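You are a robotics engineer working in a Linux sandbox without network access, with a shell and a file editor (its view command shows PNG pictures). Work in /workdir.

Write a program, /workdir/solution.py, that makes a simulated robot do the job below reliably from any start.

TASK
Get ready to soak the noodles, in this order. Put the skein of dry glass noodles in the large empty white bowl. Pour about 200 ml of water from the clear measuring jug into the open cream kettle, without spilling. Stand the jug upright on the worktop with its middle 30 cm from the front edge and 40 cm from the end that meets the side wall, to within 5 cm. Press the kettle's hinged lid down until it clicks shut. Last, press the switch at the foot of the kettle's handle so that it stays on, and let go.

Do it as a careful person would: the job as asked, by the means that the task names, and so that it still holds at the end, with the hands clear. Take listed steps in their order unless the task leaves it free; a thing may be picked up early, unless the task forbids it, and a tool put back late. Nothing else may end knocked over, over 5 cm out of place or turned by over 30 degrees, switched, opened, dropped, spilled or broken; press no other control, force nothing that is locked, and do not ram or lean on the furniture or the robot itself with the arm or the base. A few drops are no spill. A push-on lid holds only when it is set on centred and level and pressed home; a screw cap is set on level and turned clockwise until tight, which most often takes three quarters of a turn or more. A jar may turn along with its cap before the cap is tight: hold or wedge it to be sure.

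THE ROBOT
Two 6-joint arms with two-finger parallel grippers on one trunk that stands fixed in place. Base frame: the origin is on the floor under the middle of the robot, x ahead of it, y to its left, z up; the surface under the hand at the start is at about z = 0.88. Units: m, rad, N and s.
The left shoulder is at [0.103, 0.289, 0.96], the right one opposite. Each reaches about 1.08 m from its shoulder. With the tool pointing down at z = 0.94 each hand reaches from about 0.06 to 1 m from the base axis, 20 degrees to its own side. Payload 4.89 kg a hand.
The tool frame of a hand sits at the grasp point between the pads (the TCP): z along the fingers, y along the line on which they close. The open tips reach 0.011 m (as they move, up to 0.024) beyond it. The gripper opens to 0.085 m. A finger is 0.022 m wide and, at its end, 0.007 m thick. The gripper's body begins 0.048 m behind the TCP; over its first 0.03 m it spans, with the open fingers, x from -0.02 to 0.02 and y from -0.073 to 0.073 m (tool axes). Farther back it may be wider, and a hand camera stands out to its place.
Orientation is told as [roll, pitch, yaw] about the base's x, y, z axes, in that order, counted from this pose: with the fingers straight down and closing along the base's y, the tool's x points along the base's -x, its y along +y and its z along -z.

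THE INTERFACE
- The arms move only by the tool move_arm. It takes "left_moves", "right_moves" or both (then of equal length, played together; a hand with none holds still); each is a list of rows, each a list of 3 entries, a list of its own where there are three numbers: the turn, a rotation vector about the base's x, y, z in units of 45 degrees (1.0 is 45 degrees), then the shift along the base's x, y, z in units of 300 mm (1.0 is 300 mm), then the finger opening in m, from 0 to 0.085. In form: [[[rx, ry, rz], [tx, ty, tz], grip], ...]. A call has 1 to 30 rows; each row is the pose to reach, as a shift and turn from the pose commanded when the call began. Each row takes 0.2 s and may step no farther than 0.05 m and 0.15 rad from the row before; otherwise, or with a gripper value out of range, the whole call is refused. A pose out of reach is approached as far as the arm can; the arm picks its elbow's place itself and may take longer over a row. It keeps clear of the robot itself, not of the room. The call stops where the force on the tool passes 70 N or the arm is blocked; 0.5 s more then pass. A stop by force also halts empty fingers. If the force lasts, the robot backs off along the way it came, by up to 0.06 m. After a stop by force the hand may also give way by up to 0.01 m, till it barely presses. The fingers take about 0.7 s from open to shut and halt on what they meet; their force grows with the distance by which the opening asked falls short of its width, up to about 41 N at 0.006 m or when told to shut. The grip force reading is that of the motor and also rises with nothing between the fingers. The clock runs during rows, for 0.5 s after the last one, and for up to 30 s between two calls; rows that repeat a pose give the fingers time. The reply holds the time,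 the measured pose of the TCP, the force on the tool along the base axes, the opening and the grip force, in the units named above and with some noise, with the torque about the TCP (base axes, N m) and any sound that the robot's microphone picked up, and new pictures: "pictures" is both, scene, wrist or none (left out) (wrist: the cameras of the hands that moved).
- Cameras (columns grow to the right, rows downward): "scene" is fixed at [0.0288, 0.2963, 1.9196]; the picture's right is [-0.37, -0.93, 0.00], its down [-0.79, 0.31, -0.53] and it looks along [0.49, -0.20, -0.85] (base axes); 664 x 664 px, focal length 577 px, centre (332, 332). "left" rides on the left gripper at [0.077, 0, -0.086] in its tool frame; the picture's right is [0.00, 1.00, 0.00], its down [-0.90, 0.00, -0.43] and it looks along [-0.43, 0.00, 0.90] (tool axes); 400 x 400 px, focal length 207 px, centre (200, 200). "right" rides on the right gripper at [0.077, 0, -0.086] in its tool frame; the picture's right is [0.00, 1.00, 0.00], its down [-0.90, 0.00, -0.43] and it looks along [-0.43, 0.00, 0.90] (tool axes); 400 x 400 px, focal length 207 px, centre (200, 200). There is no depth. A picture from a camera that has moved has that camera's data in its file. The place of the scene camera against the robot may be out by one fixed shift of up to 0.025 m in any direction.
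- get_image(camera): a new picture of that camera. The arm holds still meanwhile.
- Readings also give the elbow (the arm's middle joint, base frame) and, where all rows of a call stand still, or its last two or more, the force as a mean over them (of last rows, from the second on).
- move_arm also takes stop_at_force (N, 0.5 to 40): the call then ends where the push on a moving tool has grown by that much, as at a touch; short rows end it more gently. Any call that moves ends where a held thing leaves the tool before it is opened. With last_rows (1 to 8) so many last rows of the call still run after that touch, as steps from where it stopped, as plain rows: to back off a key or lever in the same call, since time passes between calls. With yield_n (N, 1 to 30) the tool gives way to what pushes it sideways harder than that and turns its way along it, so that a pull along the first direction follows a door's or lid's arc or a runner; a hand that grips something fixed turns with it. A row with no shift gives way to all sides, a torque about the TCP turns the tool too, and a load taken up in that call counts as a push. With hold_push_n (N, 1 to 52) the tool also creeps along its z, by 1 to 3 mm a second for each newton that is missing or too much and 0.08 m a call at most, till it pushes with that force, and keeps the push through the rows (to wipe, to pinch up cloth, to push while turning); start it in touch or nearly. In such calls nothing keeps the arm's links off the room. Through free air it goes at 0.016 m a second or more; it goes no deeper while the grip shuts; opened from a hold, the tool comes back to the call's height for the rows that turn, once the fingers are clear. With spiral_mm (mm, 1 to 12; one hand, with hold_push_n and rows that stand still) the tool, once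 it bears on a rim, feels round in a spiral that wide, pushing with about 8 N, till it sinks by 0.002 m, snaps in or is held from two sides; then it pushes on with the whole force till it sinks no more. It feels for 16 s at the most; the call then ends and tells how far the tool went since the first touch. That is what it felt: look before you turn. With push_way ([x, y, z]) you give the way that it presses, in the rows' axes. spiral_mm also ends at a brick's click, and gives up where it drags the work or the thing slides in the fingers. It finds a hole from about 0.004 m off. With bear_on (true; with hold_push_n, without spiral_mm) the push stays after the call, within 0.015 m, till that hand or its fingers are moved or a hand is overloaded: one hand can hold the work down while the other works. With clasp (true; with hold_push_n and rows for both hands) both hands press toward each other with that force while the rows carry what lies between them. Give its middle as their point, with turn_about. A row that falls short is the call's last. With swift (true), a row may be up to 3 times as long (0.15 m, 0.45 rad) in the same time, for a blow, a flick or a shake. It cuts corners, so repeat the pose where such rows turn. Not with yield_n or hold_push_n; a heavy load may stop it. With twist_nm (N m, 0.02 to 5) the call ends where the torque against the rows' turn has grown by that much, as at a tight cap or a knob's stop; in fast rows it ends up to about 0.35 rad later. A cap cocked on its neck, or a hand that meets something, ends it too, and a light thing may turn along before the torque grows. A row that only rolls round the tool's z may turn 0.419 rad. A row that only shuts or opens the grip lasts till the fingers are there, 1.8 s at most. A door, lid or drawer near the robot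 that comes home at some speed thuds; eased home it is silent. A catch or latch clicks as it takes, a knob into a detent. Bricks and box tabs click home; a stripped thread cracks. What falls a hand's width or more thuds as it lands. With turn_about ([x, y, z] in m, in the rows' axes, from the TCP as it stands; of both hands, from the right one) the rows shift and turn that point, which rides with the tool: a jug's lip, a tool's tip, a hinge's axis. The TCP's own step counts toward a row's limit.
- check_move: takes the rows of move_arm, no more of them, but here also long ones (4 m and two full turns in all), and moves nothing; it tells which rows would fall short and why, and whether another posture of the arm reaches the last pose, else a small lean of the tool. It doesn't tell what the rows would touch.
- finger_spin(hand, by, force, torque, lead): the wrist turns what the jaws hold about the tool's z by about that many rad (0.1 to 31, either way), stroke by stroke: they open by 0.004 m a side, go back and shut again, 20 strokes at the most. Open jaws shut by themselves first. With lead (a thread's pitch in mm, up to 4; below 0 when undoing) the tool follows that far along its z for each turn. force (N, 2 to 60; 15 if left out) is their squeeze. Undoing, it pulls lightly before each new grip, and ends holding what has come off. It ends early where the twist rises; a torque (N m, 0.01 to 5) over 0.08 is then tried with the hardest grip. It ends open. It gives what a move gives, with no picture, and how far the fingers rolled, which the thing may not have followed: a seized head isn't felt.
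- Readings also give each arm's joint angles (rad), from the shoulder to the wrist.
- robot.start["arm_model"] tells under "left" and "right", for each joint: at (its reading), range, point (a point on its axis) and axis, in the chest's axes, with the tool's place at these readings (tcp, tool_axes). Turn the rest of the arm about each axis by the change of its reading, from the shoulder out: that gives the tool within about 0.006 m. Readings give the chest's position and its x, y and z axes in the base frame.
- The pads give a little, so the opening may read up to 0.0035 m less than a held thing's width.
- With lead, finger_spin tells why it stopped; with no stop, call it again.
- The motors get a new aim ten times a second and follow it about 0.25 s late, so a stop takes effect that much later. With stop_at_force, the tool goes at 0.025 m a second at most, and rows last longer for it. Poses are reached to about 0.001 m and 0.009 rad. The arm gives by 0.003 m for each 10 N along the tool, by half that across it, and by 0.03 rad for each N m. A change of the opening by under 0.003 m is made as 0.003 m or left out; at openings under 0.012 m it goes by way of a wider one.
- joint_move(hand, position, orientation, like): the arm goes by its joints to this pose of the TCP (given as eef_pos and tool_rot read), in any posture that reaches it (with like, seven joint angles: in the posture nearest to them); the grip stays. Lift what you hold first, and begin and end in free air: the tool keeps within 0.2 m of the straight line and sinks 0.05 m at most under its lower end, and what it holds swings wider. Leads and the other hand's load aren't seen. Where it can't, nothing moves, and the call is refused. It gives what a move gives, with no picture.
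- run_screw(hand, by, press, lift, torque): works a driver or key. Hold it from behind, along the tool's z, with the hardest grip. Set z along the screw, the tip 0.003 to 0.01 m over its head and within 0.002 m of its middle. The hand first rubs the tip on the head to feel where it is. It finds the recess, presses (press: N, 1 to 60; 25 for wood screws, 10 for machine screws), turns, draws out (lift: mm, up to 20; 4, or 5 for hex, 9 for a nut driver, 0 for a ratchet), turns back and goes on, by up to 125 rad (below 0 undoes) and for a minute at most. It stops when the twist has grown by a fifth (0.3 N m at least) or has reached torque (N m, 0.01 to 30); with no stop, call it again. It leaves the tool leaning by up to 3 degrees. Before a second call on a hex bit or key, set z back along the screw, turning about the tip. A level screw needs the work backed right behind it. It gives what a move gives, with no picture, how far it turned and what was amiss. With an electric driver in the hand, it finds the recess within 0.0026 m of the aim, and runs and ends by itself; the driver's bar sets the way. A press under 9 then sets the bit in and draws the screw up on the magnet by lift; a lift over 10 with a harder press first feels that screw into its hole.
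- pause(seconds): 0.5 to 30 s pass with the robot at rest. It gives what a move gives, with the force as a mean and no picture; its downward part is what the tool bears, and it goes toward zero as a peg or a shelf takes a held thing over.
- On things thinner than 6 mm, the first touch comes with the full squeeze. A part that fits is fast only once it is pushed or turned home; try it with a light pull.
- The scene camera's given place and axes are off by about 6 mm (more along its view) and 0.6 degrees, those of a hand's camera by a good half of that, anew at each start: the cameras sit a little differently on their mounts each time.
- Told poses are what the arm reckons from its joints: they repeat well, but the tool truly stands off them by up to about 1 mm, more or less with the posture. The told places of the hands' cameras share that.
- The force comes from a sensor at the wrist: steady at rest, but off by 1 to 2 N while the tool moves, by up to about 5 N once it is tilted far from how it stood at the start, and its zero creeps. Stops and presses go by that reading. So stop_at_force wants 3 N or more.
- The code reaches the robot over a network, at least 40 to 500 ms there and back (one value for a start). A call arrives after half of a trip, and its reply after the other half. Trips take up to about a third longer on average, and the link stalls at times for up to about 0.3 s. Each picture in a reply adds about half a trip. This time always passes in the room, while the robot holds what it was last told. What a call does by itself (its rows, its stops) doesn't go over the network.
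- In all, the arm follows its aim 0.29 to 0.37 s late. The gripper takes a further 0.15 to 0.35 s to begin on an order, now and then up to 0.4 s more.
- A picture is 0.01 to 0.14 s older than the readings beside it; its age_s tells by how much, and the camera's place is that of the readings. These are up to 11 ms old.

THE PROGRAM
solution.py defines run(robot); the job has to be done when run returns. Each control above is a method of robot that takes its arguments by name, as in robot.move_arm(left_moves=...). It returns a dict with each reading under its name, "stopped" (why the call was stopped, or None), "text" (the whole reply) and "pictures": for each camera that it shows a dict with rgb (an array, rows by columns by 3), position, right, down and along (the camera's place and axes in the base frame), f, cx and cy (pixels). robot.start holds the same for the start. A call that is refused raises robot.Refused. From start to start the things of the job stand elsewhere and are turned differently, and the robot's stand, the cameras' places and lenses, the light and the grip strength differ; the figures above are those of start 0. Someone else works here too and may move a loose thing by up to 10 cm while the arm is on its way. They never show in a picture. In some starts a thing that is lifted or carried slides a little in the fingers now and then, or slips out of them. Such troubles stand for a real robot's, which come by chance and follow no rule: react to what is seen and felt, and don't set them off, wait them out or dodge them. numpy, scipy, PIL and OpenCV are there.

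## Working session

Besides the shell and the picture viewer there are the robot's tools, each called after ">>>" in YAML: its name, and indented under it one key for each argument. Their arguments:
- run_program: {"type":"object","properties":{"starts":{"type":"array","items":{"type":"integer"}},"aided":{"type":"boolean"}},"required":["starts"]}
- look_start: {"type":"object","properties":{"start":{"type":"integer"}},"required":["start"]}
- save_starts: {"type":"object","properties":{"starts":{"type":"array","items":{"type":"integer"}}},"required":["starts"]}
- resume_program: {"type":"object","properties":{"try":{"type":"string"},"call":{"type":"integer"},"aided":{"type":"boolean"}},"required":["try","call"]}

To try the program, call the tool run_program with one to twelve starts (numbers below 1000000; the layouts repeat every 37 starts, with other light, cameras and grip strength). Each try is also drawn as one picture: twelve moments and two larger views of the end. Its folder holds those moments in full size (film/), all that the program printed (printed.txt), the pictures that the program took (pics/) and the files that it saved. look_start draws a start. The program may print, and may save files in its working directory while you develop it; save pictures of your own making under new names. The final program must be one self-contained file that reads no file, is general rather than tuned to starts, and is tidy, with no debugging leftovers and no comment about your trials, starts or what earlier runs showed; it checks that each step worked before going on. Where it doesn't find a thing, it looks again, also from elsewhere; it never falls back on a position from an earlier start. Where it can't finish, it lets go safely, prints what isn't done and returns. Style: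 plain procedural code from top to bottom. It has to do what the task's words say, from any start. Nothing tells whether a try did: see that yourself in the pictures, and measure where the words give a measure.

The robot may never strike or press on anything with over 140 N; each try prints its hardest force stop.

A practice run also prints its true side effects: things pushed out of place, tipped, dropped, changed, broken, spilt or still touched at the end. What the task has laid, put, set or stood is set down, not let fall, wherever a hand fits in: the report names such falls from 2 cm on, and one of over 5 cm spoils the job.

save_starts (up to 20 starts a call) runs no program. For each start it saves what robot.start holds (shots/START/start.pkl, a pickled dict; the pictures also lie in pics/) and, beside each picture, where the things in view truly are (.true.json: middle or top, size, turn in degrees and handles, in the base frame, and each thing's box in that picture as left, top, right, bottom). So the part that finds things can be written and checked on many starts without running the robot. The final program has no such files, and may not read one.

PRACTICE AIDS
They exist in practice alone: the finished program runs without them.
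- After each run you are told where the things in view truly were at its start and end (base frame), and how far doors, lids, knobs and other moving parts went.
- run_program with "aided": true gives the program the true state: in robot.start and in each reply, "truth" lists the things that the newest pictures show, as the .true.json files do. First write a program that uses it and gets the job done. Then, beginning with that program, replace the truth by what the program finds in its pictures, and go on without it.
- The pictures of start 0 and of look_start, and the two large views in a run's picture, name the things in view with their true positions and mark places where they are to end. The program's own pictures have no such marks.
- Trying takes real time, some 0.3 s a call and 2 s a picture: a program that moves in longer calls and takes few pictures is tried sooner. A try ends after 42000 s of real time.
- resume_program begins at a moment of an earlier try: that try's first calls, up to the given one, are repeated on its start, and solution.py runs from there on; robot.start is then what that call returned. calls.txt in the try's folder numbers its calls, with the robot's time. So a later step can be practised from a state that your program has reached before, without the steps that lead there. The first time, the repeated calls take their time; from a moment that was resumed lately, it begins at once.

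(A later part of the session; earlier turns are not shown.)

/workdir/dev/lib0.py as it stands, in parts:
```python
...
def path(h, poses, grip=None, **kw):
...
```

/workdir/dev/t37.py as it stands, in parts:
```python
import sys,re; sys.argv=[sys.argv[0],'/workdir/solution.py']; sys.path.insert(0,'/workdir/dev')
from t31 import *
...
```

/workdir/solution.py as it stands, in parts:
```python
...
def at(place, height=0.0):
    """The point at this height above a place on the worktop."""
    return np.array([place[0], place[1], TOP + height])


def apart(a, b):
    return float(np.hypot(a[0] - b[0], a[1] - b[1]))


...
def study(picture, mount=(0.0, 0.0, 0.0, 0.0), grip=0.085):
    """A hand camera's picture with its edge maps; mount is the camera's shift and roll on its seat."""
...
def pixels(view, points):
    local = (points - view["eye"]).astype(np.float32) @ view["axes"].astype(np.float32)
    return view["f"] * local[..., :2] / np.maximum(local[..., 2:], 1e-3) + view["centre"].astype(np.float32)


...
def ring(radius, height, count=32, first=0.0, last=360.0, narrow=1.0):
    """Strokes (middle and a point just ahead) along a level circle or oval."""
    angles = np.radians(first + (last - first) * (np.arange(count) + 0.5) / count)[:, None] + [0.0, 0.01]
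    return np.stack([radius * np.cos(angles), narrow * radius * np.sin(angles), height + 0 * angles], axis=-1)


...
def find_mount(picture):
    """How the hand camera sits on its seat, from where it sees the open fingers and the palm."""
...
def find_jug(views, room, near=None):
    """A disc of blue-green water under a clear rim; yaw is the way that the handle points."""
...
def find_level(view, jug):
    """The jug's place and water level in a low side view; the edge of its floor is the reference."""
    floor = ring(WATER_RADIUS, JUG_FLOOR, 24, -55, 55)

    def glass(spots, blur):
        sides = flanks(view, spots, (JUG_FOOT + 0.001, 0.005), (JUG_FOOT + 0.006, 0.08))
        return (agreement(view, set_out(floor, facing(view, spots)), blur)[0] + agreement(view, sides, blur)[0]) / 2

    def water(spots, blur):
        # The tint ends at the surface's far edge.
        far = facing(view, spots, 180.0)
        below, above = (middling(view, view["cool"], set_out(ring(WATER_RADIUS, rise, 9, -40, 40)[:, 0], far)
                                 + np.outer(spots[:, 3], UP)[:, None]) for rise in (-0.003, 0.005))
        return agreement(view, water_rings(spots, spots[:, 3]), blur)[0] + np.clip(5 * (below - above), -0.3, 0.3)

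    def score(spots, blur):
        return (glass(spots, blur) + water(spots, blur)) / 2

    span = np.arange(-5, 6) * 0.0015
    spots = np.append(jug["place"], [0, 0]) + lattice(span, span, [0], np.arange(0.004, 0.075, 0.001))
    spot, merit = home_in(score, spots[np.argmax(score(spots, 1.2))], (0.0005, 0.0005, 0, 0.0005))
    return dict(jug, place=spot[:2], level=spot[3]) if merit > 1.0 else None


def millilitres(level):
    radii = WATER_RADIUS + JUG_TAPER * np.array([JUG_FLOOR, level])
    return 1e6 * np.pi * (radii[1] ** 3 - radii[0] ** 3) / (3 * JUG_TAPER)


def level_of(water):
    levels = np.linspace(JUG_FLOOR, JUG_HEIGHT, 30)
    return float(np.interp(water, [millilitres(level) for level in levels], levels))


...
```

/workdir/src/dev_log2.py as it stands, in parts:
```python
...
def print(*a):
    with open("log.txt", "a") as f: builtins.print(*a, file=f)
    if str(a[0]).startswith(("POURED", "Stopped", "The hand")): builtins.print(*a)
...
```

```bash
cd /workdir && cat solution.py | sed -n 800,1190p
```

```text
        go(bot, hand, point + gaps[0] * back, axes, step=0.025)
        for gap in gaps:
            if gap != gaps[0]:
                move(bot, hand, point + gap * back, axes, stop_at_force=6)
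            old, found = room[name], FINDERS[name]([look(bot, hand)], room, room[name]["place"])
            if not found:
                break
            room[name] = found
            spin = wrap(2 * (found["yaw"] - old["yaw"])) / 2 if name == "skein" else wrap(found["yaw"] - old["yaw"])
            if apart(found["place"], old["place"]) > 0.02 or abs(spin) > 15:
                break
            point, axes = at(found["place"]) + turn(UP, spin) @ (point - at(old["place"])), turn(UP, spin) @ axes
        else:
            return point, axes
        shift(bot, hand, (gaps[0] - gap) * back)
        if not found:
            search(bot, hand, room, name, old["place"])
    raise NotDone("the %s isn't seen at one place twice" % name)


def view_jug(bot, room):
    """Find the jug from above, where the way of its handle shows best."""
    rise(bot, "left", 0.30)
    bot["grip"]["left"] = 0.085
    close_in(bot, "left", room, "jug", lambda: overhead(bot, "left", room["jug"]["place"]) + (UP,), [0.0])


def view_kettle(bot, room):
    """Find the kettle from the front, with the arm a little off the wall."""
    heading = room["corner"]["yaw"] + 20
    axes = aim(heading, 60)
    back = -0.29 * along(heading) - axes @ CAMERA_IN_TOOL
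    rise(bot, "left", 0.28)
    bot["grip"]["left"] = 0.085
    close_in(bot, "left", room, "kettle", lambda: (at(room["kettle"]["place"], 0.30) + back, axes, UP), [0.0])


def survey(bot, room):
    """Find the worktop's corner and the things, in the first pictures or else from elsewhere."""
    pictures = bot["robot"].start["pictures"]
    for hand in ("left", "right"):
        bot["mount"][hand] = find_mount(pictures[hand])
    views = [study(pictures[hand], mount) for hand, mount in bot["mount"].items()]
    park(bot, "right")
    room["corner"] = find_corner(views)
    for place in ((0.35, 0.30), (0.30, 0.20), (0.45, 0.35)):
        if not room["corner"]:
            go(bot, "left", at(place, 0.45), aim(0))
            room["corner"] = find_corner([look(bot, "left")])
    if not room["corner"]:
        raise NotDone("the worktop's corner can't be found")
    for name, finder in FINDERS.items():
        room[name] = finder(views, room)
        if not room[name]:
            search(bot, "left", room, name)
    view_jug(bot, room)


# ---------------------------------------------------------------- the skein

def settled_grip(bot, hand):
    """The lower of two readings of the squeeze, which can overshoot and fall slack before it settles."""
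    forces = []
    for seconds in (1.0, 0.5):
        bot["reply"] = bot["robot"].pause(seconds=seconds)
        forces.append(grip_force(bot, hand))
    return min(forces)


def pinch_skein(bot, hand, point, axes):
    """Shut on the skein no harder than it takes, and try the grip just off the worktop. Tells whether it holds."""
    for width in SKEIN_GRIPS:
        # The fingers don't make small changes, so each grip starts from a wider opening.
        set_grip(bot, hand, width + 0.007)
        move(bot, hand, point, axes, stop_at_force=6)
        set_grip(bot, hand, width)
        if settled_grip(bot, hand) > FIRM_GRIP:
            move(bot, hand, point + 0.012 * UP, axes, step=0.006)
            if settled_grip(bot, hand) > FIRM_GRIP / 2:
                return True
            move(bot, hand, point, axes, stop_at_force=4)
    return False


def take_skein(bot, hand, room):
    """Lift the skein. Tells whether it is in the hand."""
    bot["grip"][hand] = 0.085
    point, axes = close_in(bot, hand, room, "skein", lambda: plan_pick(bot, hand, room), [0.19, 0.095])
    bot["grip"][hand] = 0.076
    move(bot, hand, point - 0.05 * axes[:, 2], axes, stop_at_force=6)
    move(bot, hand, point, axes, stop_at_force=6)
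    if pose(bot, hand)[0][2] < point[2] + 0.005 and pinch_skein(bot, hand, point, axes):
        bot["held"], bot["taken with"] = "skein", axes
    else:
        set_grip(bot, hand, 0.076)
    go(bot, hand, point - 0.19 * axes[:, 2], axes, step=0.02)
    return bot["held"] is not None


def lay_skein(bot, hand, room):
    """Lower the skein until it bears on the bowl, and let go."""
    for _ in range(4):
        point, axes = close_in(bot, hand, room, "bowl", lambda: plan_drop(bot, hand, room), [0.16, 0.083])
        move(bot, hand, point - 0.02 * UP, axes, stop_at_force=4)
        if pose(bot, hand)[0][2] > point[2] + 0.016:
            move(bot, hand, point - 0.02 * UP, axes, stop_at_force=4)
        if pose(bot, hand)[0][2] < point[2] + 0.04:
            bot["held"] = None
            set_grip(bot, hand, 0.068)
            return
        rise(bot, hand, 0.20)
    raise NotDone("the skein doesn't come to rest in the bowl")


def skein_is_in_bowl(bot, hand, room):
    rise(bot, hand, 0.20)
    view = look(bot, hand)
    room["bowl"] = find_bowl([view], room, room["bowl"]["place"]) or room["bowl"]
    return bowl_holds_skein(view, room["bowl"])


def noodles_into_bowl(bot, room):
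    for _ in range(5):
        hand = min(("left", "right"), key=lambda one: max(
            apart(arm_base(bot, one), room[name]["place"]) for name in ("skein", "bowl")))
        park(bot, "right" if hand == "left" else "left")
        bot["hand"] = hand
        try:
            if not take_skein(bot, hand, room):
                continue
            lay_skein(bot, hand, room)
            last_held = room["bowl"]["place"]
        except Slipped:
            last_held = pose(bot, hand)[0][:2]
            rise(bot, hand, 0.30)
            go(bot, hand, *overhead(bot, hand, room["bowl"]["place"]))
        if skein_is_in_bowl(bot, hand, room):
            park(bot, "right")
            bot["hand"] = "left"
            return
        bot["grip"][hand] = 0.085
        search(bot, hand, room, "skein", last_held)
    raise NotDone("the skein can't be got into the bowl")


# ---------------------------------------------------------------- the jug

def slide_jug(bot, room, spot):
    """Take the top of the handle, and slide the jug to a spot with the handle to the left."""
    def plan():
        chosen[:] = plan_slide(bot, room, spot)
        return slide_path(room["jug"], spot, *chosen)[0][2:] + (UP,)

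    chosen = []
    bot["grip"]["left"] = 0.06
    point, axes = close_in(bot, "left", room, "jug", plan, [0.11])
    go(bot, "left", point + UP * 0.06, axes)
    move(bot, "left", point, axes, stop_at_force=5)
    if pose(bot, "left")[0][2] < point[2] + 0.004 and abs(set_grip(bot, "left", 0.0) - 0.022) < 0.004:
        spin = chosen[0] + wrap(HANDLE_WAY - room["jug"]["yaw"] - chosen[0])
        path = slide_path(room["jug"], spot, spin, chosen[1])
        poses = [(point + UP * 0.003, axes) for _, _, point, axes in path]
        if follow(bot, "left", poses + [path[-1][2:]]):
            room["jug"] = {"place": spot, "yaw": HANDLE_WAY}
    set_grip(bot, "left", 0.06)
    rise(bot, "left", 0.22)


def measure_water(bot, room):
    """Get the jug to stand side-on to the hand, and read from its level how much it holds."""
    for _ in range(6):
        view_jug(bot, room)
        if side_room(bot, room, room["jug"]) < 0.005:
            slide_jug(bot, room, staging_spot(bot, room))
            continue
        point, axes = side_view(room["jug"])
        go(bot, "left", at(point, 0.24), axes)
        go(bot, "left", point + UP * 0.07, axes)
        move(bot, "left", point, axes, stop_at_force=6)
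        found = find_level(look(bot, "left"), room["jug"])
        if found:
            room["jug"], room["level"] = found, found["level"]
            return millilitres(found["level"])
    raise NotDone("the water level can't be read")


def back_off_jug(bot, height):
    """Open, and draw the fingers out of the handle at the height at which they went in."""
    bot["held"] = None
    set_grip(bot, "left", 0.022)
    bot["grip"]["left"] = 0.03
    point, axes = pose(bot, "left")
    out = along(heading_of(axes) + 90)
    point = np.append(point[:2], min(point[2], height)) + 0.004 * out
    move(bot, "left", point, axes, stop_at_force=6)
    move(bot, "left", point - 0.065 * axes[:, 2] + 0.004 * out, axes, step=0.012)


def take_jug(bot, room):
    """Lift the jug by its handle. Tells whether it is in the hand."""
    jug = room["jug"]
    point, axes = holding(at(jug["place"]), turn(UP, jug["yaw"]))
    out = along(jug["yaw"])
    bot["grip"]["left"] = 0.032
    go(bot, "left", point - 0.07 * axes[:, 2] + 0.012 * out + 0.01 * UP, axes)
    go(bot, "left", point - 0.05 * axes[:, 2] + 0.004 * out, axes)
    found = find_level(look(bot, "left"), jug)
    if not found or apart(found["place"], jug["place"]) > 0.007:
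        shift(bot, "left", -0.02 * axes[:, 2])
        return False
    if move(bot, "left", point + 0.004 * out, axes, stop_at_force=6):
        bot["grip"]["left"] = 0.022
        move(bot, "left", point, axes)
        if EMPTY_OPENING < set_grip(bot, "left", 0.0) < 0.015:
            bot["held"] = "jug"
            go(bot, "left", at(point, 0.30), axes, step=0.012, gentle=True)
            return True
    back_off_jug(bot, point[2])
    return False


def pour(bot, room, first, last):
    """Tilt the held jug over the kettle, from short of where the water starts to run up to the last tilt."""
    for _ in range(3):
        go(bot, "left", at(room["kettle"]["place"] + [-0.29, -0.10], 0.30), holding(UP, turn(UP, 90))[1],
           step=0.015, swing=2.5, gentle=True)
        found = find_kettle([look(bot, "left")], room, room["kettle"]["place"])
        if not found or apart(found["place"], room["kettle"]["place"]) < 0.015:
            break
        room["kettle"] = found
    place, heading, ready = room["kettle"]["place"], room["kettle"]["yaw"] - 3, first - 12
    # The jug is tilted short of the kettle, where the arm has room by the wall.
    shares = (1 - np.cos(np.pi * np.arange(31) / 30)) / 2
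    tipping = [pouring(place + [-0.22 + 0.02 * s, -0.14 + 0.10 * s], heading, s * ready) for s in shares]
    go(bot, "left", *tipping[0], step=0.015, swing=2.5, gentle=True)
    reached = (follow(bot, "left", tipping[1:])
               and move(bot, "left", *pouring(place, heading, ready), step=0.012, gentle=True))
    if reached:
        tilts = np.linspace(ready, last, int((last - ready) / 0.45) + 2)
        if follow(bot, "left", [pouring(place, heading, tilt) for tilt in tilts[1:]]):
            bot["reply"] = bot["robot"].pause(seconds=4)
        move(bot, "left", *pouring(place, heading, (ready + last) / 2), swing=1.2)
        move(bot, "left", *pouring(place, heading, ready), swing=1.2)
    go(bot, "left", *tipping[-1], step=0.015, gentle=True)
    follow(bot, "left", tipping[::-1])
    if not reached:
        raise NotDone("the jug can't be brought over the kettle")


def stand_jug(bot, room):
    """Lower the held jug at its goal until the worktop bears it, and let go."""
    goal = goal_place(room)
    # The jug hangs a little in the fingers; the hand leans against that.
    point, axes = holding(at(goal), turn(UP, HANDLE_WAY) @ turn([0, 1, 0], 2))
    go(bot, "left", at(point, 0.30), axes, step=0.02, swing=3, gentle=True)
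    go(bot, "left", point + UP * 0.05, axes, step=0.02, gentle=True)
    move(bot, "left", point - UP * 0.015, axes, step=0.003, stop_at_force=8)
    room["jug"] = {"place": goal, "yaw": HANDLE_WAY}
    back_off_jug(bot, point[2])


def water_into_kettle(bot, room):
    view_kettle(bot, room)
    full = water = measure_water(bot, room)
    keep, extra = max(full - POUR_ML, 0.0), 0.0
    for _ in range(6):
        try:
            if take_jug(bot, room):
                first, last = np.interp([water, keep], KEEPS_ML, KEEPS_TILT)
                pour(bot, room, first, last + extra)
                room["level"] = level_of(keep)
                stand_jug(bot, room)
                water = measure_water(bot, room)
                extra = min(extra + 0.7 * (last - np.interp(water, KEEPS_ML, KEEPS_TILT)), 5.0)
            else:
                water = measure_water(bot, room)
        except Slipped:
            back_off_jug(bot, np.inf)
            water = measure_water(bot, room)
        if full - water > 0.9 * POUR_ML:
            print("%.0f of the jug's %.0f ml went into the kettle." % (full - water, full))
            return
    raise NotDone("only %.0f ml went into the kettle" % (full - water))


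def jug_to_its_place(bot, room):
    for _ in range(4):
        if apart(room["jug"]["place"], goal_place(room)) < 0.02:
            return
        view_jug(bot, room)
        slide_jug(bot, room, goal_place(room))
        view_jug(bot, room)
    raise NotDone("the jug doesn't stay at its place")


# ---------------------------------------------------------------- the kettle

def press(bot, depth, forces):
    """Push straight down, harder by steps, until there is a click. Tells whether there was one."""
    top = pose(bot, "left")[0]
    for force in forces:
        if move(bot, "left", top - UP * depth, step=0.002, stop_at_force=force) or "click" in bot["heard"]:
            break
    move(bot, "left", top)
    return "click" in bot["heard"]


def fingertip_on_lid(kettle, axes, angle, out, above):
    """Tool pose with the shut fingers' tip so far out from the hinge and above the lid, open by this angle."""
    tip = turn(UP, kettle["yaw"]) @ (LID_HINGE + turn([0, 1, 0], angle) @ [-out, 0, above])
    return at(kettle["place"]) + tip - 0.018 * axes[:, 2], axes


def shut_lid(bot, room):
    """Tip the lid over from behind, and press its knob down."""
    bot["heard"] = ""
    for _ in range(3):
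        view_kettle(bot, room)
        kettle = room["kettle"]
        low, steep = aim(kettle["yaw"] + 90, 24), aim(kettle["yaw"] + 90, 40)
        behind = fingertip_on_lid(kettle, low, LID_OPEN, 0.105, 0.05)[0]
        bot["grip"]["left"] = 0.0
        go(bot, "left", behind - 0.14 * along(kettle["yaw"] + 90), low)
        go(bot, "left", behind, low)
        angles = np.arange(LID_OPEN + 12, 35, -3)
        follow(bot, "left", [fingertip_on_lid(kettle, low, angle, 0.105, 0.02) for angle in angles], stop_at_force=8)
        go(bot, "left", *fingertip_on_lid(kettle, steep, 0, 0.0745, 0.06))
        clicked = press(bot, 0.05, (15, 25, 40))
        shift(bot, "left", -0.12 * along(kettle["yaw"] + 90))
        if clicked:
            return
    raise NotDone("the lid doesn't click shut")


def switch_on(bot, room):
    for _ in range(3):
        view_kettle(bot, room)
        kettle = room["kettle"]
        paddle = at(kettle["place"], SWITCH_HEIGHT) + SWITCH_RADIUS * along(kettle["yaw"] + SWITCH_BEARING)
        axes = aim(kettle["yaw"] + 100, 55)
        above = paddle + UP * 0.025 - FINGERTIP * axes[:, 2]
        bot["grip"]["left"], bot["heard"] = 0.0, ""
        go(bot, "left", above - 0.07 * axes[:, 2], axes)
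        go(bot, "left", above, axes, step=0.015)
        press(bot, 0.045, (10, 18, 30))
        go(bot, "left", above - 0.07 * axes[:, 2], axes)
        lit = lamp_is_lit(look(bot, "left"), paddle)
        if lit:
            return
    raise NotDone("the switch doesn't stay on")


# ---------------------------------------------------------------- the job

def let_go(bot, room):
    """Set down whatever is in the hand, and take the hand away."""
    hand = bot["hand"]
    if bot["held"] == "jug":
        stand_jug(bot, room)
    elif bot["held"] == "skein":
        rise(bot, hand, 0.20)
        go(bot, hand, at(room["skein"]["place"], 0.20), bot["taken with"])
        move(bot, hand, at(room["skein"]["place"], 0.024), stop_at_force=4)
        bot["held"] = None
        set_grip(bot, hand, 0.076)
    park(bot, hand)


def run(robot):
    bot = {"robot": robot, "reply": robot.start, "mount": {}, "grip": {"left": 0.085, "right": 0.085},
           "hand": "left", "held": None, "heard": ""}
    # Until it is read, the jug is taken to hold somewhat more than is to be poured.
    room = {"level": level_of(1.3 * POUR_ML)}
    steps = [(survey, "finding the things"), (noodles_into_bowl, "skein into the bowl"),
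             (water_into_kettle, "water into the kettle"), (jug_to_its_place, "jug to its place"),
             (shut_lid, "lid shut"), (switch_on, "kettle switched on")]
    for number, (step, _) in enumerate(steps):
        try:
            step(bot, room)
        except (NotDone, robot.Refused) as trouble:
            print("Stopped: %s. Not done: %s." % (trouble, ", ".join(words for _, words in steps[number:])))
            break
    try:
        let_go(bot, room)
    except (NotDone, Slipped, robot.Refused) as trouble:
        print("The hand couldn't be taken clear:", trouble)
```

View /workdir/runs/049_start85114/film.png

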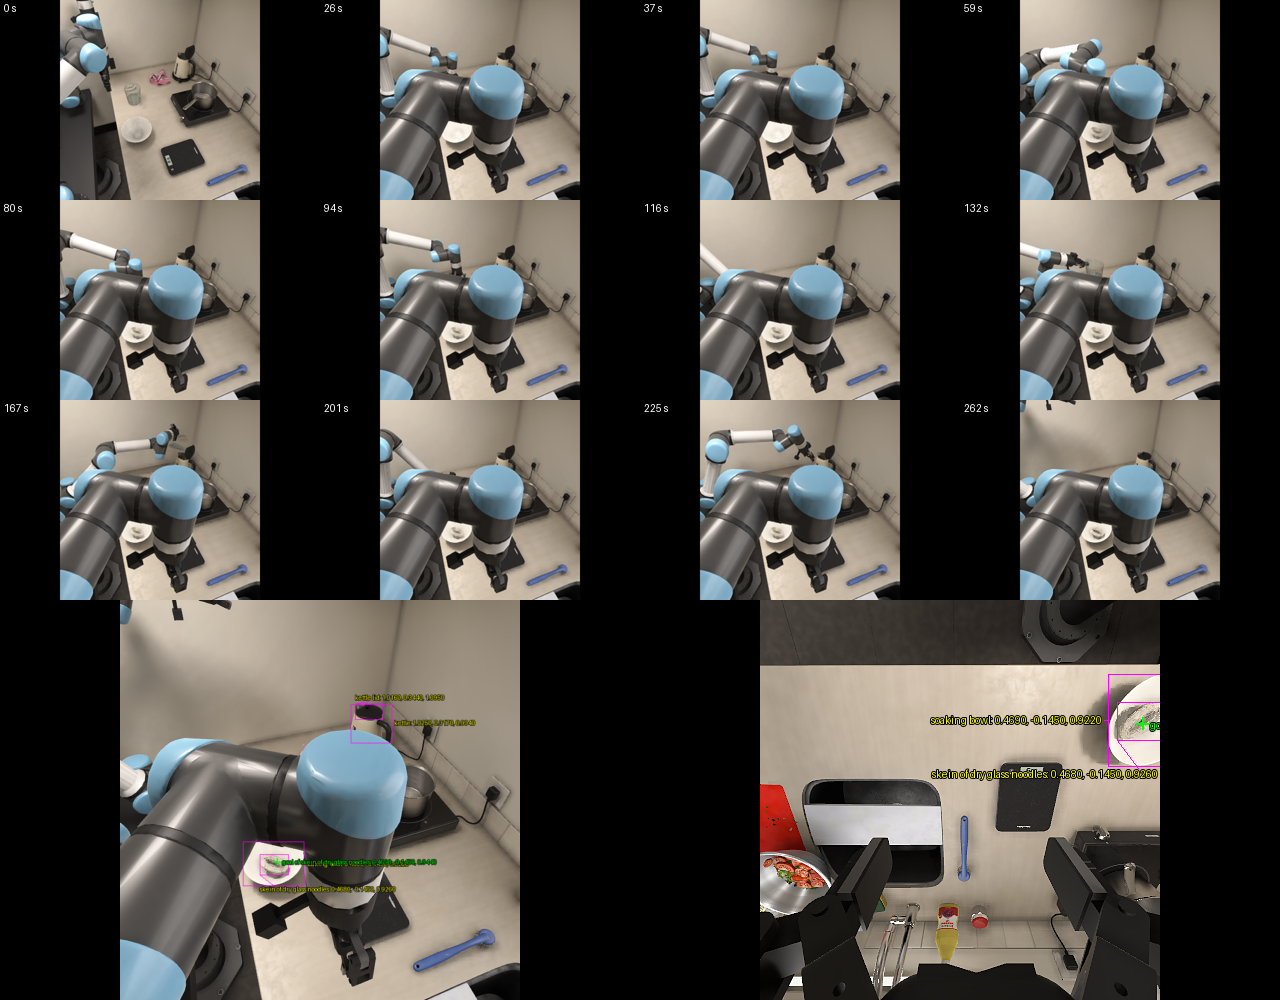

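```bash
cd /workdir && cat runs/049_start85114/pics/104_left.json; echo; sed -n 95,135p runs/049_start85114/calls.txt | cut -c1-170; cat > dev/jugcheck.py <<'EOF'
import sys, json, glob, os, numpy as np, cv2
sys.path.insert(0,'/workdir')
import importlib.util
spec=importlib.util.spec_from_file_location('S','/workdir/solution.py'); S=importlib.util.module_from_spec(spec); spec.loader.exec_module(S)
def load(p):
    d=json.load(open(p[:-4]+'.json'))
    d=dict(d); d['rgb']=cv2.cvtColor(cv2.imread(p),cv2.COLOR_BGR2RGB)
    return d
goals={85114:(0.65,0.20),85126:(0.60,0.20),85133:(0.55,0.20)}
rows=[]
for s,g in goals.items():
    D='/workdir/runs/049_start%d/pics/'%s
    ps=sorted(glob.glob(D+'*_left.png'))
    first=load(ps[0]); m=S.find_mount(first)
    late=ps[-5:]
    tiles=[]
    for i,p in enumerate(late):
        pic=load(p); v=S.study(pic,m)
        im=cv2.imread(p)
        if i<2:
            room={'corner':{'place':np.array([g[0]-0.3,0.6]),'yaw':0},'level':S.level_of(105)}
            if i==0:
                f=S.find_jug([v],room,np.array(g)); print(s,os.path.basename(p),'top view',f)
            else:
                f=S.find_level(v,f); print(s,os.path.basename(p),'side view',f, 'ml',S.millilitres(f['level']), 'off goal', S.apart(f['place'],g))
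        for h,r in ((0.0,0.05),(0.145,0.0595)):
            px=S.pixels(v,S.at(g)+S.ring(r,h,40)[:,0])
            for x,y in px:
                if -1e3<x<1e3 and -1e3<y<1e3: cv2.circle(im,(int(round(x)),int(round(y))),1,(0,0,255),-1)
        cv2.putText(im,'%d %s'%(s,os.path.basename(p)),(5,15),0,0.5,(255,0,0),1)
        tiles.append(im)
    rows.append(np.hstack(tiles))
cv2.imwrite('/workdir/dev/jugcheck.png',np.vstack(rows))
EOF
python dev/jugcheck.py
```

```text
{"position": [0.6064, 0.1905, 1.2653], "right": [-0.0009, 1.0, -0.002], "down": [0.9011, 0.0017, 0.4336], "along": [0.4336, -0.0014, -0.9011], "f": 207.0, "cx": 200.0, "cy": 200.0, "age_s": 0.045}
95 244.6 s move_arm
96 244.8 s get_image
97 246.5 s move_arm
98 248.3 s move_arm
99 253.3 s move_arm
100 254.3 s move_arm
101 255.8 s move_arm
102 256.0 s get_image
103 257.9 s move_arm
104 261.8 s move_arm
85114 104_left.png top view {'place': array([0.652126, 0.188443]), 'yaw': 108.69}
85114 109_left.png side view {'place': array([0.653741, 0.188428]), 'yaw': 108.69, 'level': np.float64(0.01835)} ml 115.9619191120095 off goal 0.012161671965646728
85126 105_left.png top view {'place': array([0.600396, 0.193809]), 'yaw': 107.07}
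85126 110_left.png side view {'place': array([0.601671, 0.193649]), 'yaw': 107.07, 'level': np.float64(0.016030000000000003)} ml 98.11328985703895 off goal 0.006567148696352053
85133 104_left.png top view {'place': array([0.552701, 0.194509]), 'yaw': 108.66000000000003}
85133 108_left.png side view {'place': array([0.554116, 0.194844]), 'yaw': 108.66000000000003, 'level': np.float64(0.012240000000000001)} ml 69.20323468276786 off goal 0.006597407975864193
```

View /workdir/dev/jugcheck.png

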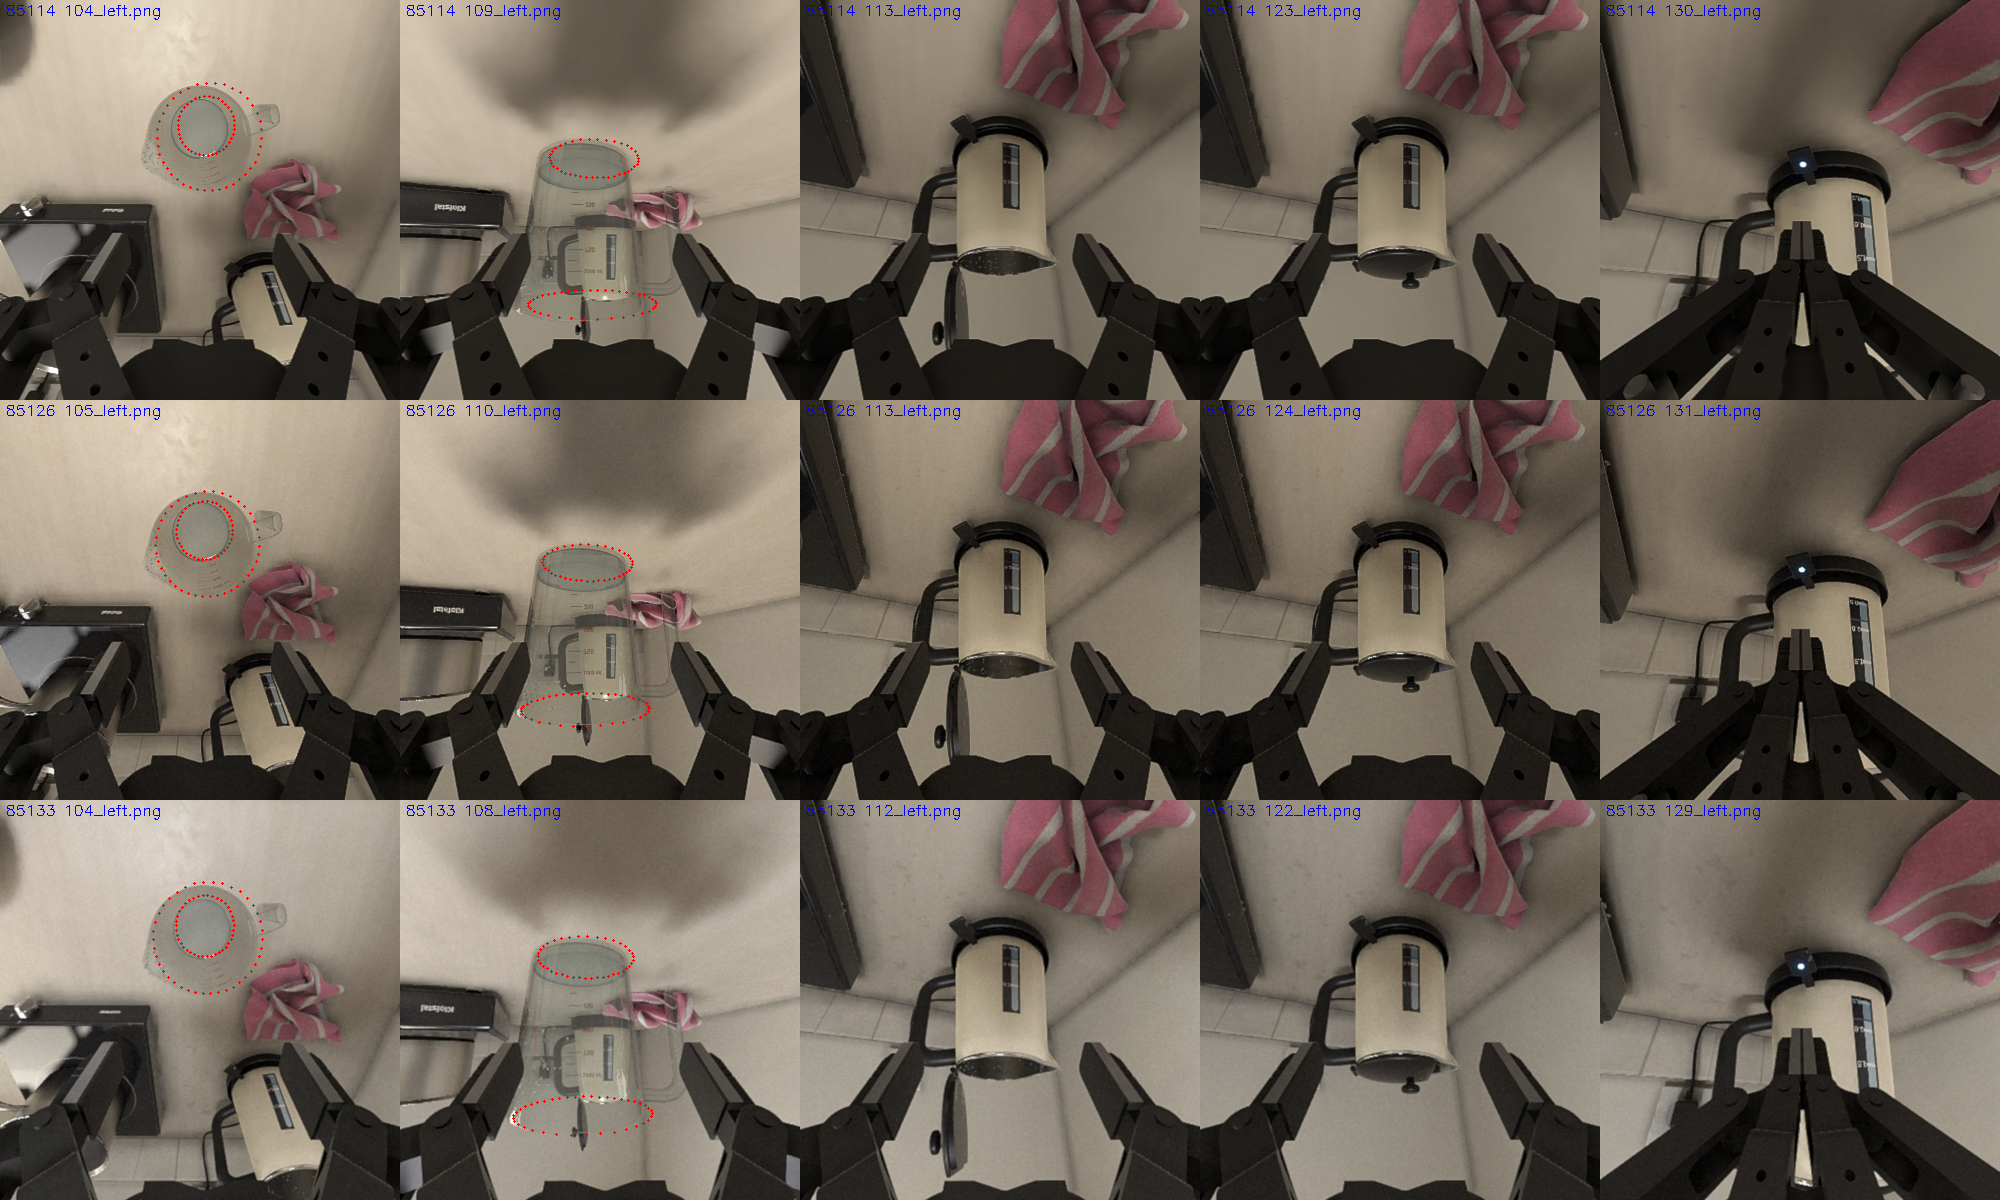

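```bash
cd /workdir && for s in 048_start85103 049_start85128; do echo $s; ls runs/$s/pics/*.png | xargs -n1 basename | tr '\n' ' '; echo; grep -n get_image runs/$s/calls.txt | tr '\n' ';'; echo; cat runs/$s/printed.txt; done; cat > dev/sheet2.py <<'EOF'
import cv2, glob, os, numpy as np
for s in ('048_start85103','049_start85128'):
    ps=[p for p in sorted(glob.glob('/workdir/runs/%s/pics/*.png'%s)) if not os.path.basename(p).startswith('000')]
    t=[]
    for p in ps:
        im=cv2.resize(cv2.imread(p),(300,300)); cv2.putText(im,os.path.basename(p),(5,15),0,0.5,(255,0,0),1); t.append(im)
    while len(t)%5: t.append(np.zeros_like(t[0]))
    cv2.imwrite('/workdir/dev/sheet_%s.png'%s,np.vstack([np.hstack(t[i:i+5]) for i in range(0,len(t),5)]))
EOF
python dev/sheet2.py
```

```text
048_start85103
000_left.png 000_right.png 000_scene.png 004_left.png 007_left.png 011_left.png 014_left.png 030_left.png 033_left.png 038_left.png 043_left.png 046_left.png 049_left.png 061_left.png 066_left.png 069_left.png 077_left.png 104_left.png 109_left.png 112_left.png 123_left.png 130_left.png 
3:3 12.0 s get_image;6:6 14.1 s get_image;9:9 18.5 s get_image;11:11 23.5 s get_image;24:24 46.6 s get_image;26:26 50.5 s get_image;30:30 58.2 s get_image;34:34 66.4 s get_image;37:37 71.0 s get_image;39:39 73.4 s get_image;48:48 92.7 s get_image;52:52 100.0 s get_image;55:55 103.1 s get_image;61:61 119.9 s get_image;81:81 192.9 s get_image;85:85 200.2 s get_image;88:88 205.6 s get_image;97:97 225.6 s get_image;103:103 236.0 s get_image;
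193 of the jug's 274 ml went into the kettle.
049_start85128
000_left.png 000_right.png 000_scene.png 004_left.png 007_left.png 011_left.png 014_left.png 031_left.png 033_left.png 038_left.png 044_left.png 047_left.png 050_left.png 066_left.png 071_left.png 074_left.png 082_left.png 108_left.png 113_left.png 116_left.png 127_left.png 134_left.png 
3:3 11.3 s get_image;6:6 13.7 s get_image;9:9 18.4 s get_image;11:11 23.6 s get_image;24:24 48.1 s get_image;26:26 52.1 s get_image;30:30 60.2 s get_image;34:34 68.8 s get_image;37:37 73.5 s get_image;39:39 77.3 s get_image;50:50 113.0 s get_image;54:54 120.8 s get_image;57:57 124.5 s get_image;63:63 141.6 s get_image;83:83 216.8 s get_image;87:87 224.6 s get_image;90:90 230.3 s get_image;99:99 249.6 s get_image;105:105 261.0 s get_image;
198 of the jug's 272 ml went into the kettle.
```

View /workdir/dev/sheet_048_start85103.png

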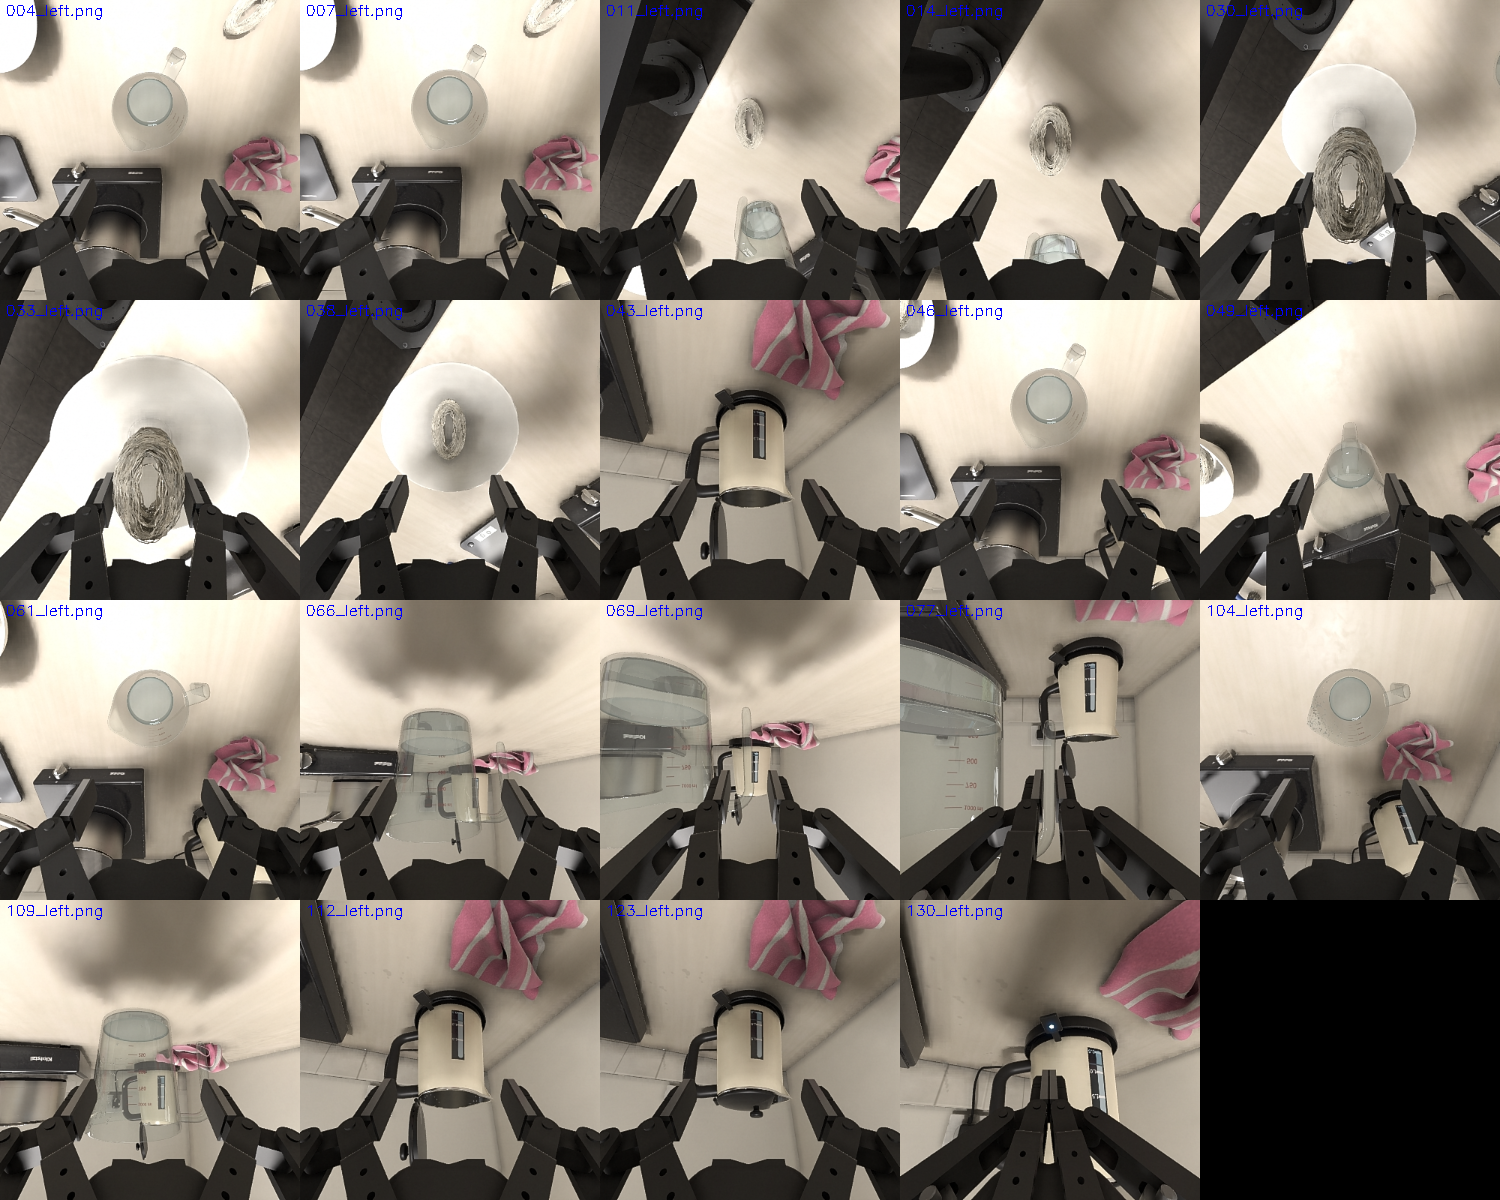

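View /workdir/dev/sheet_049_start85128.png

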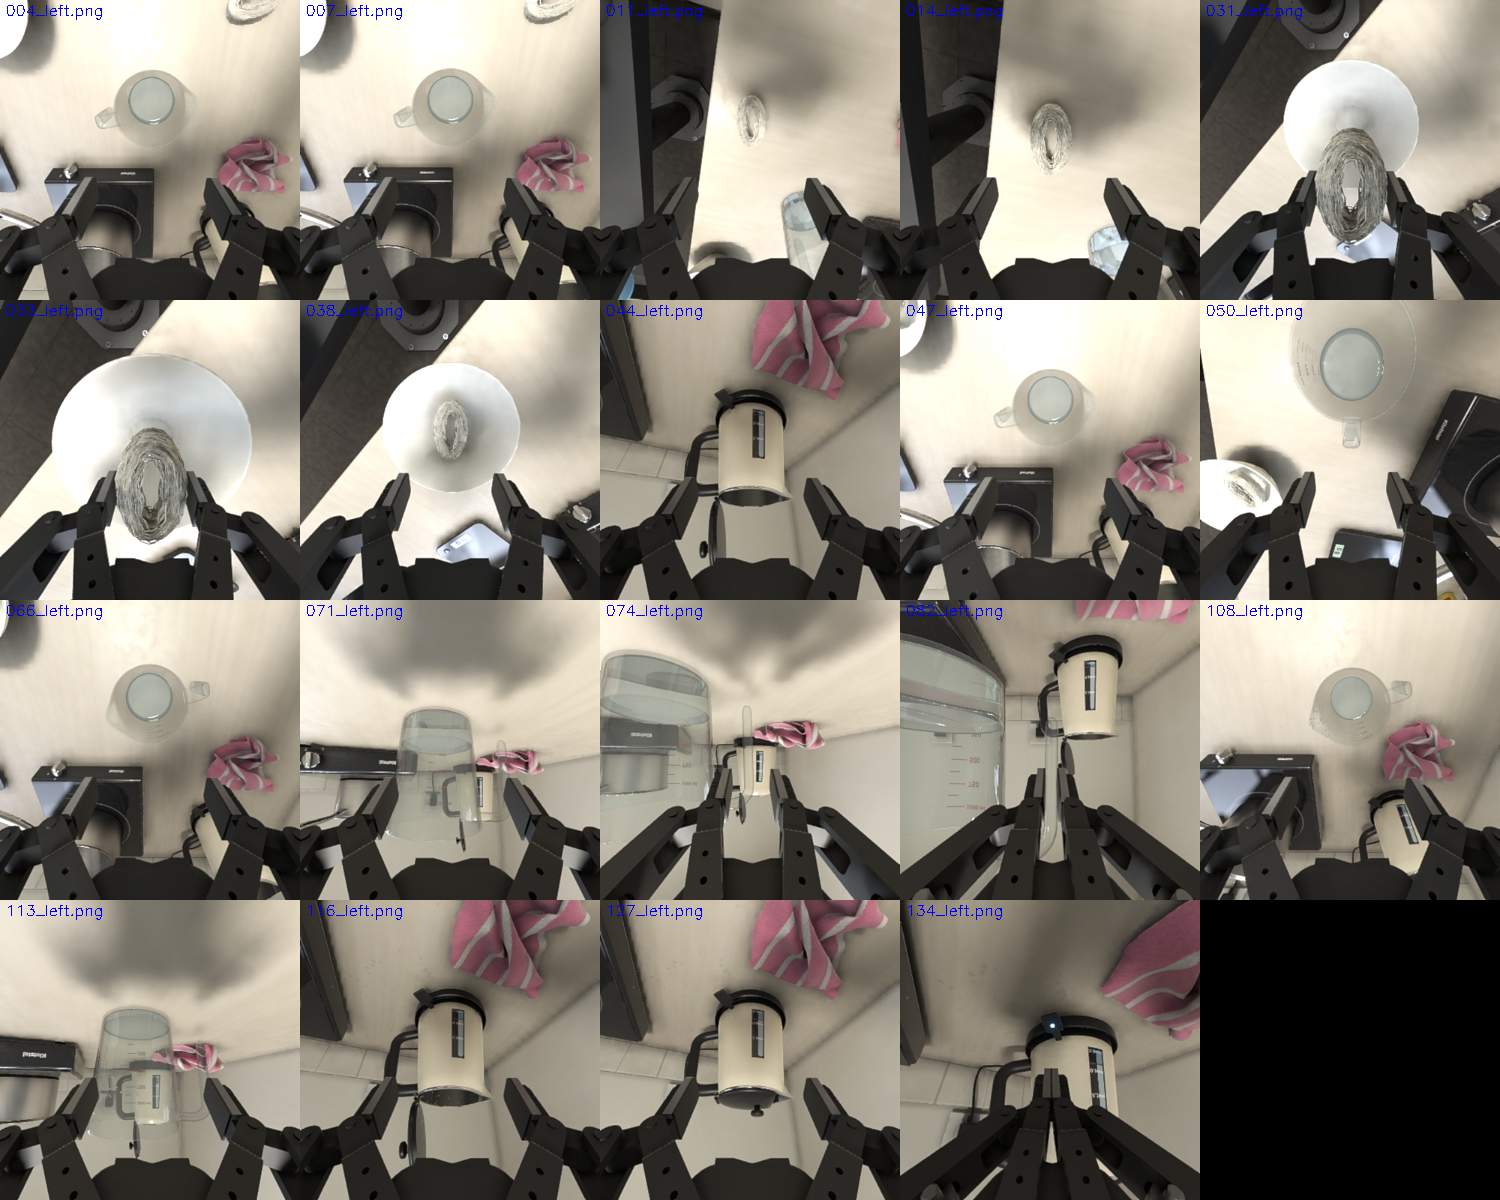

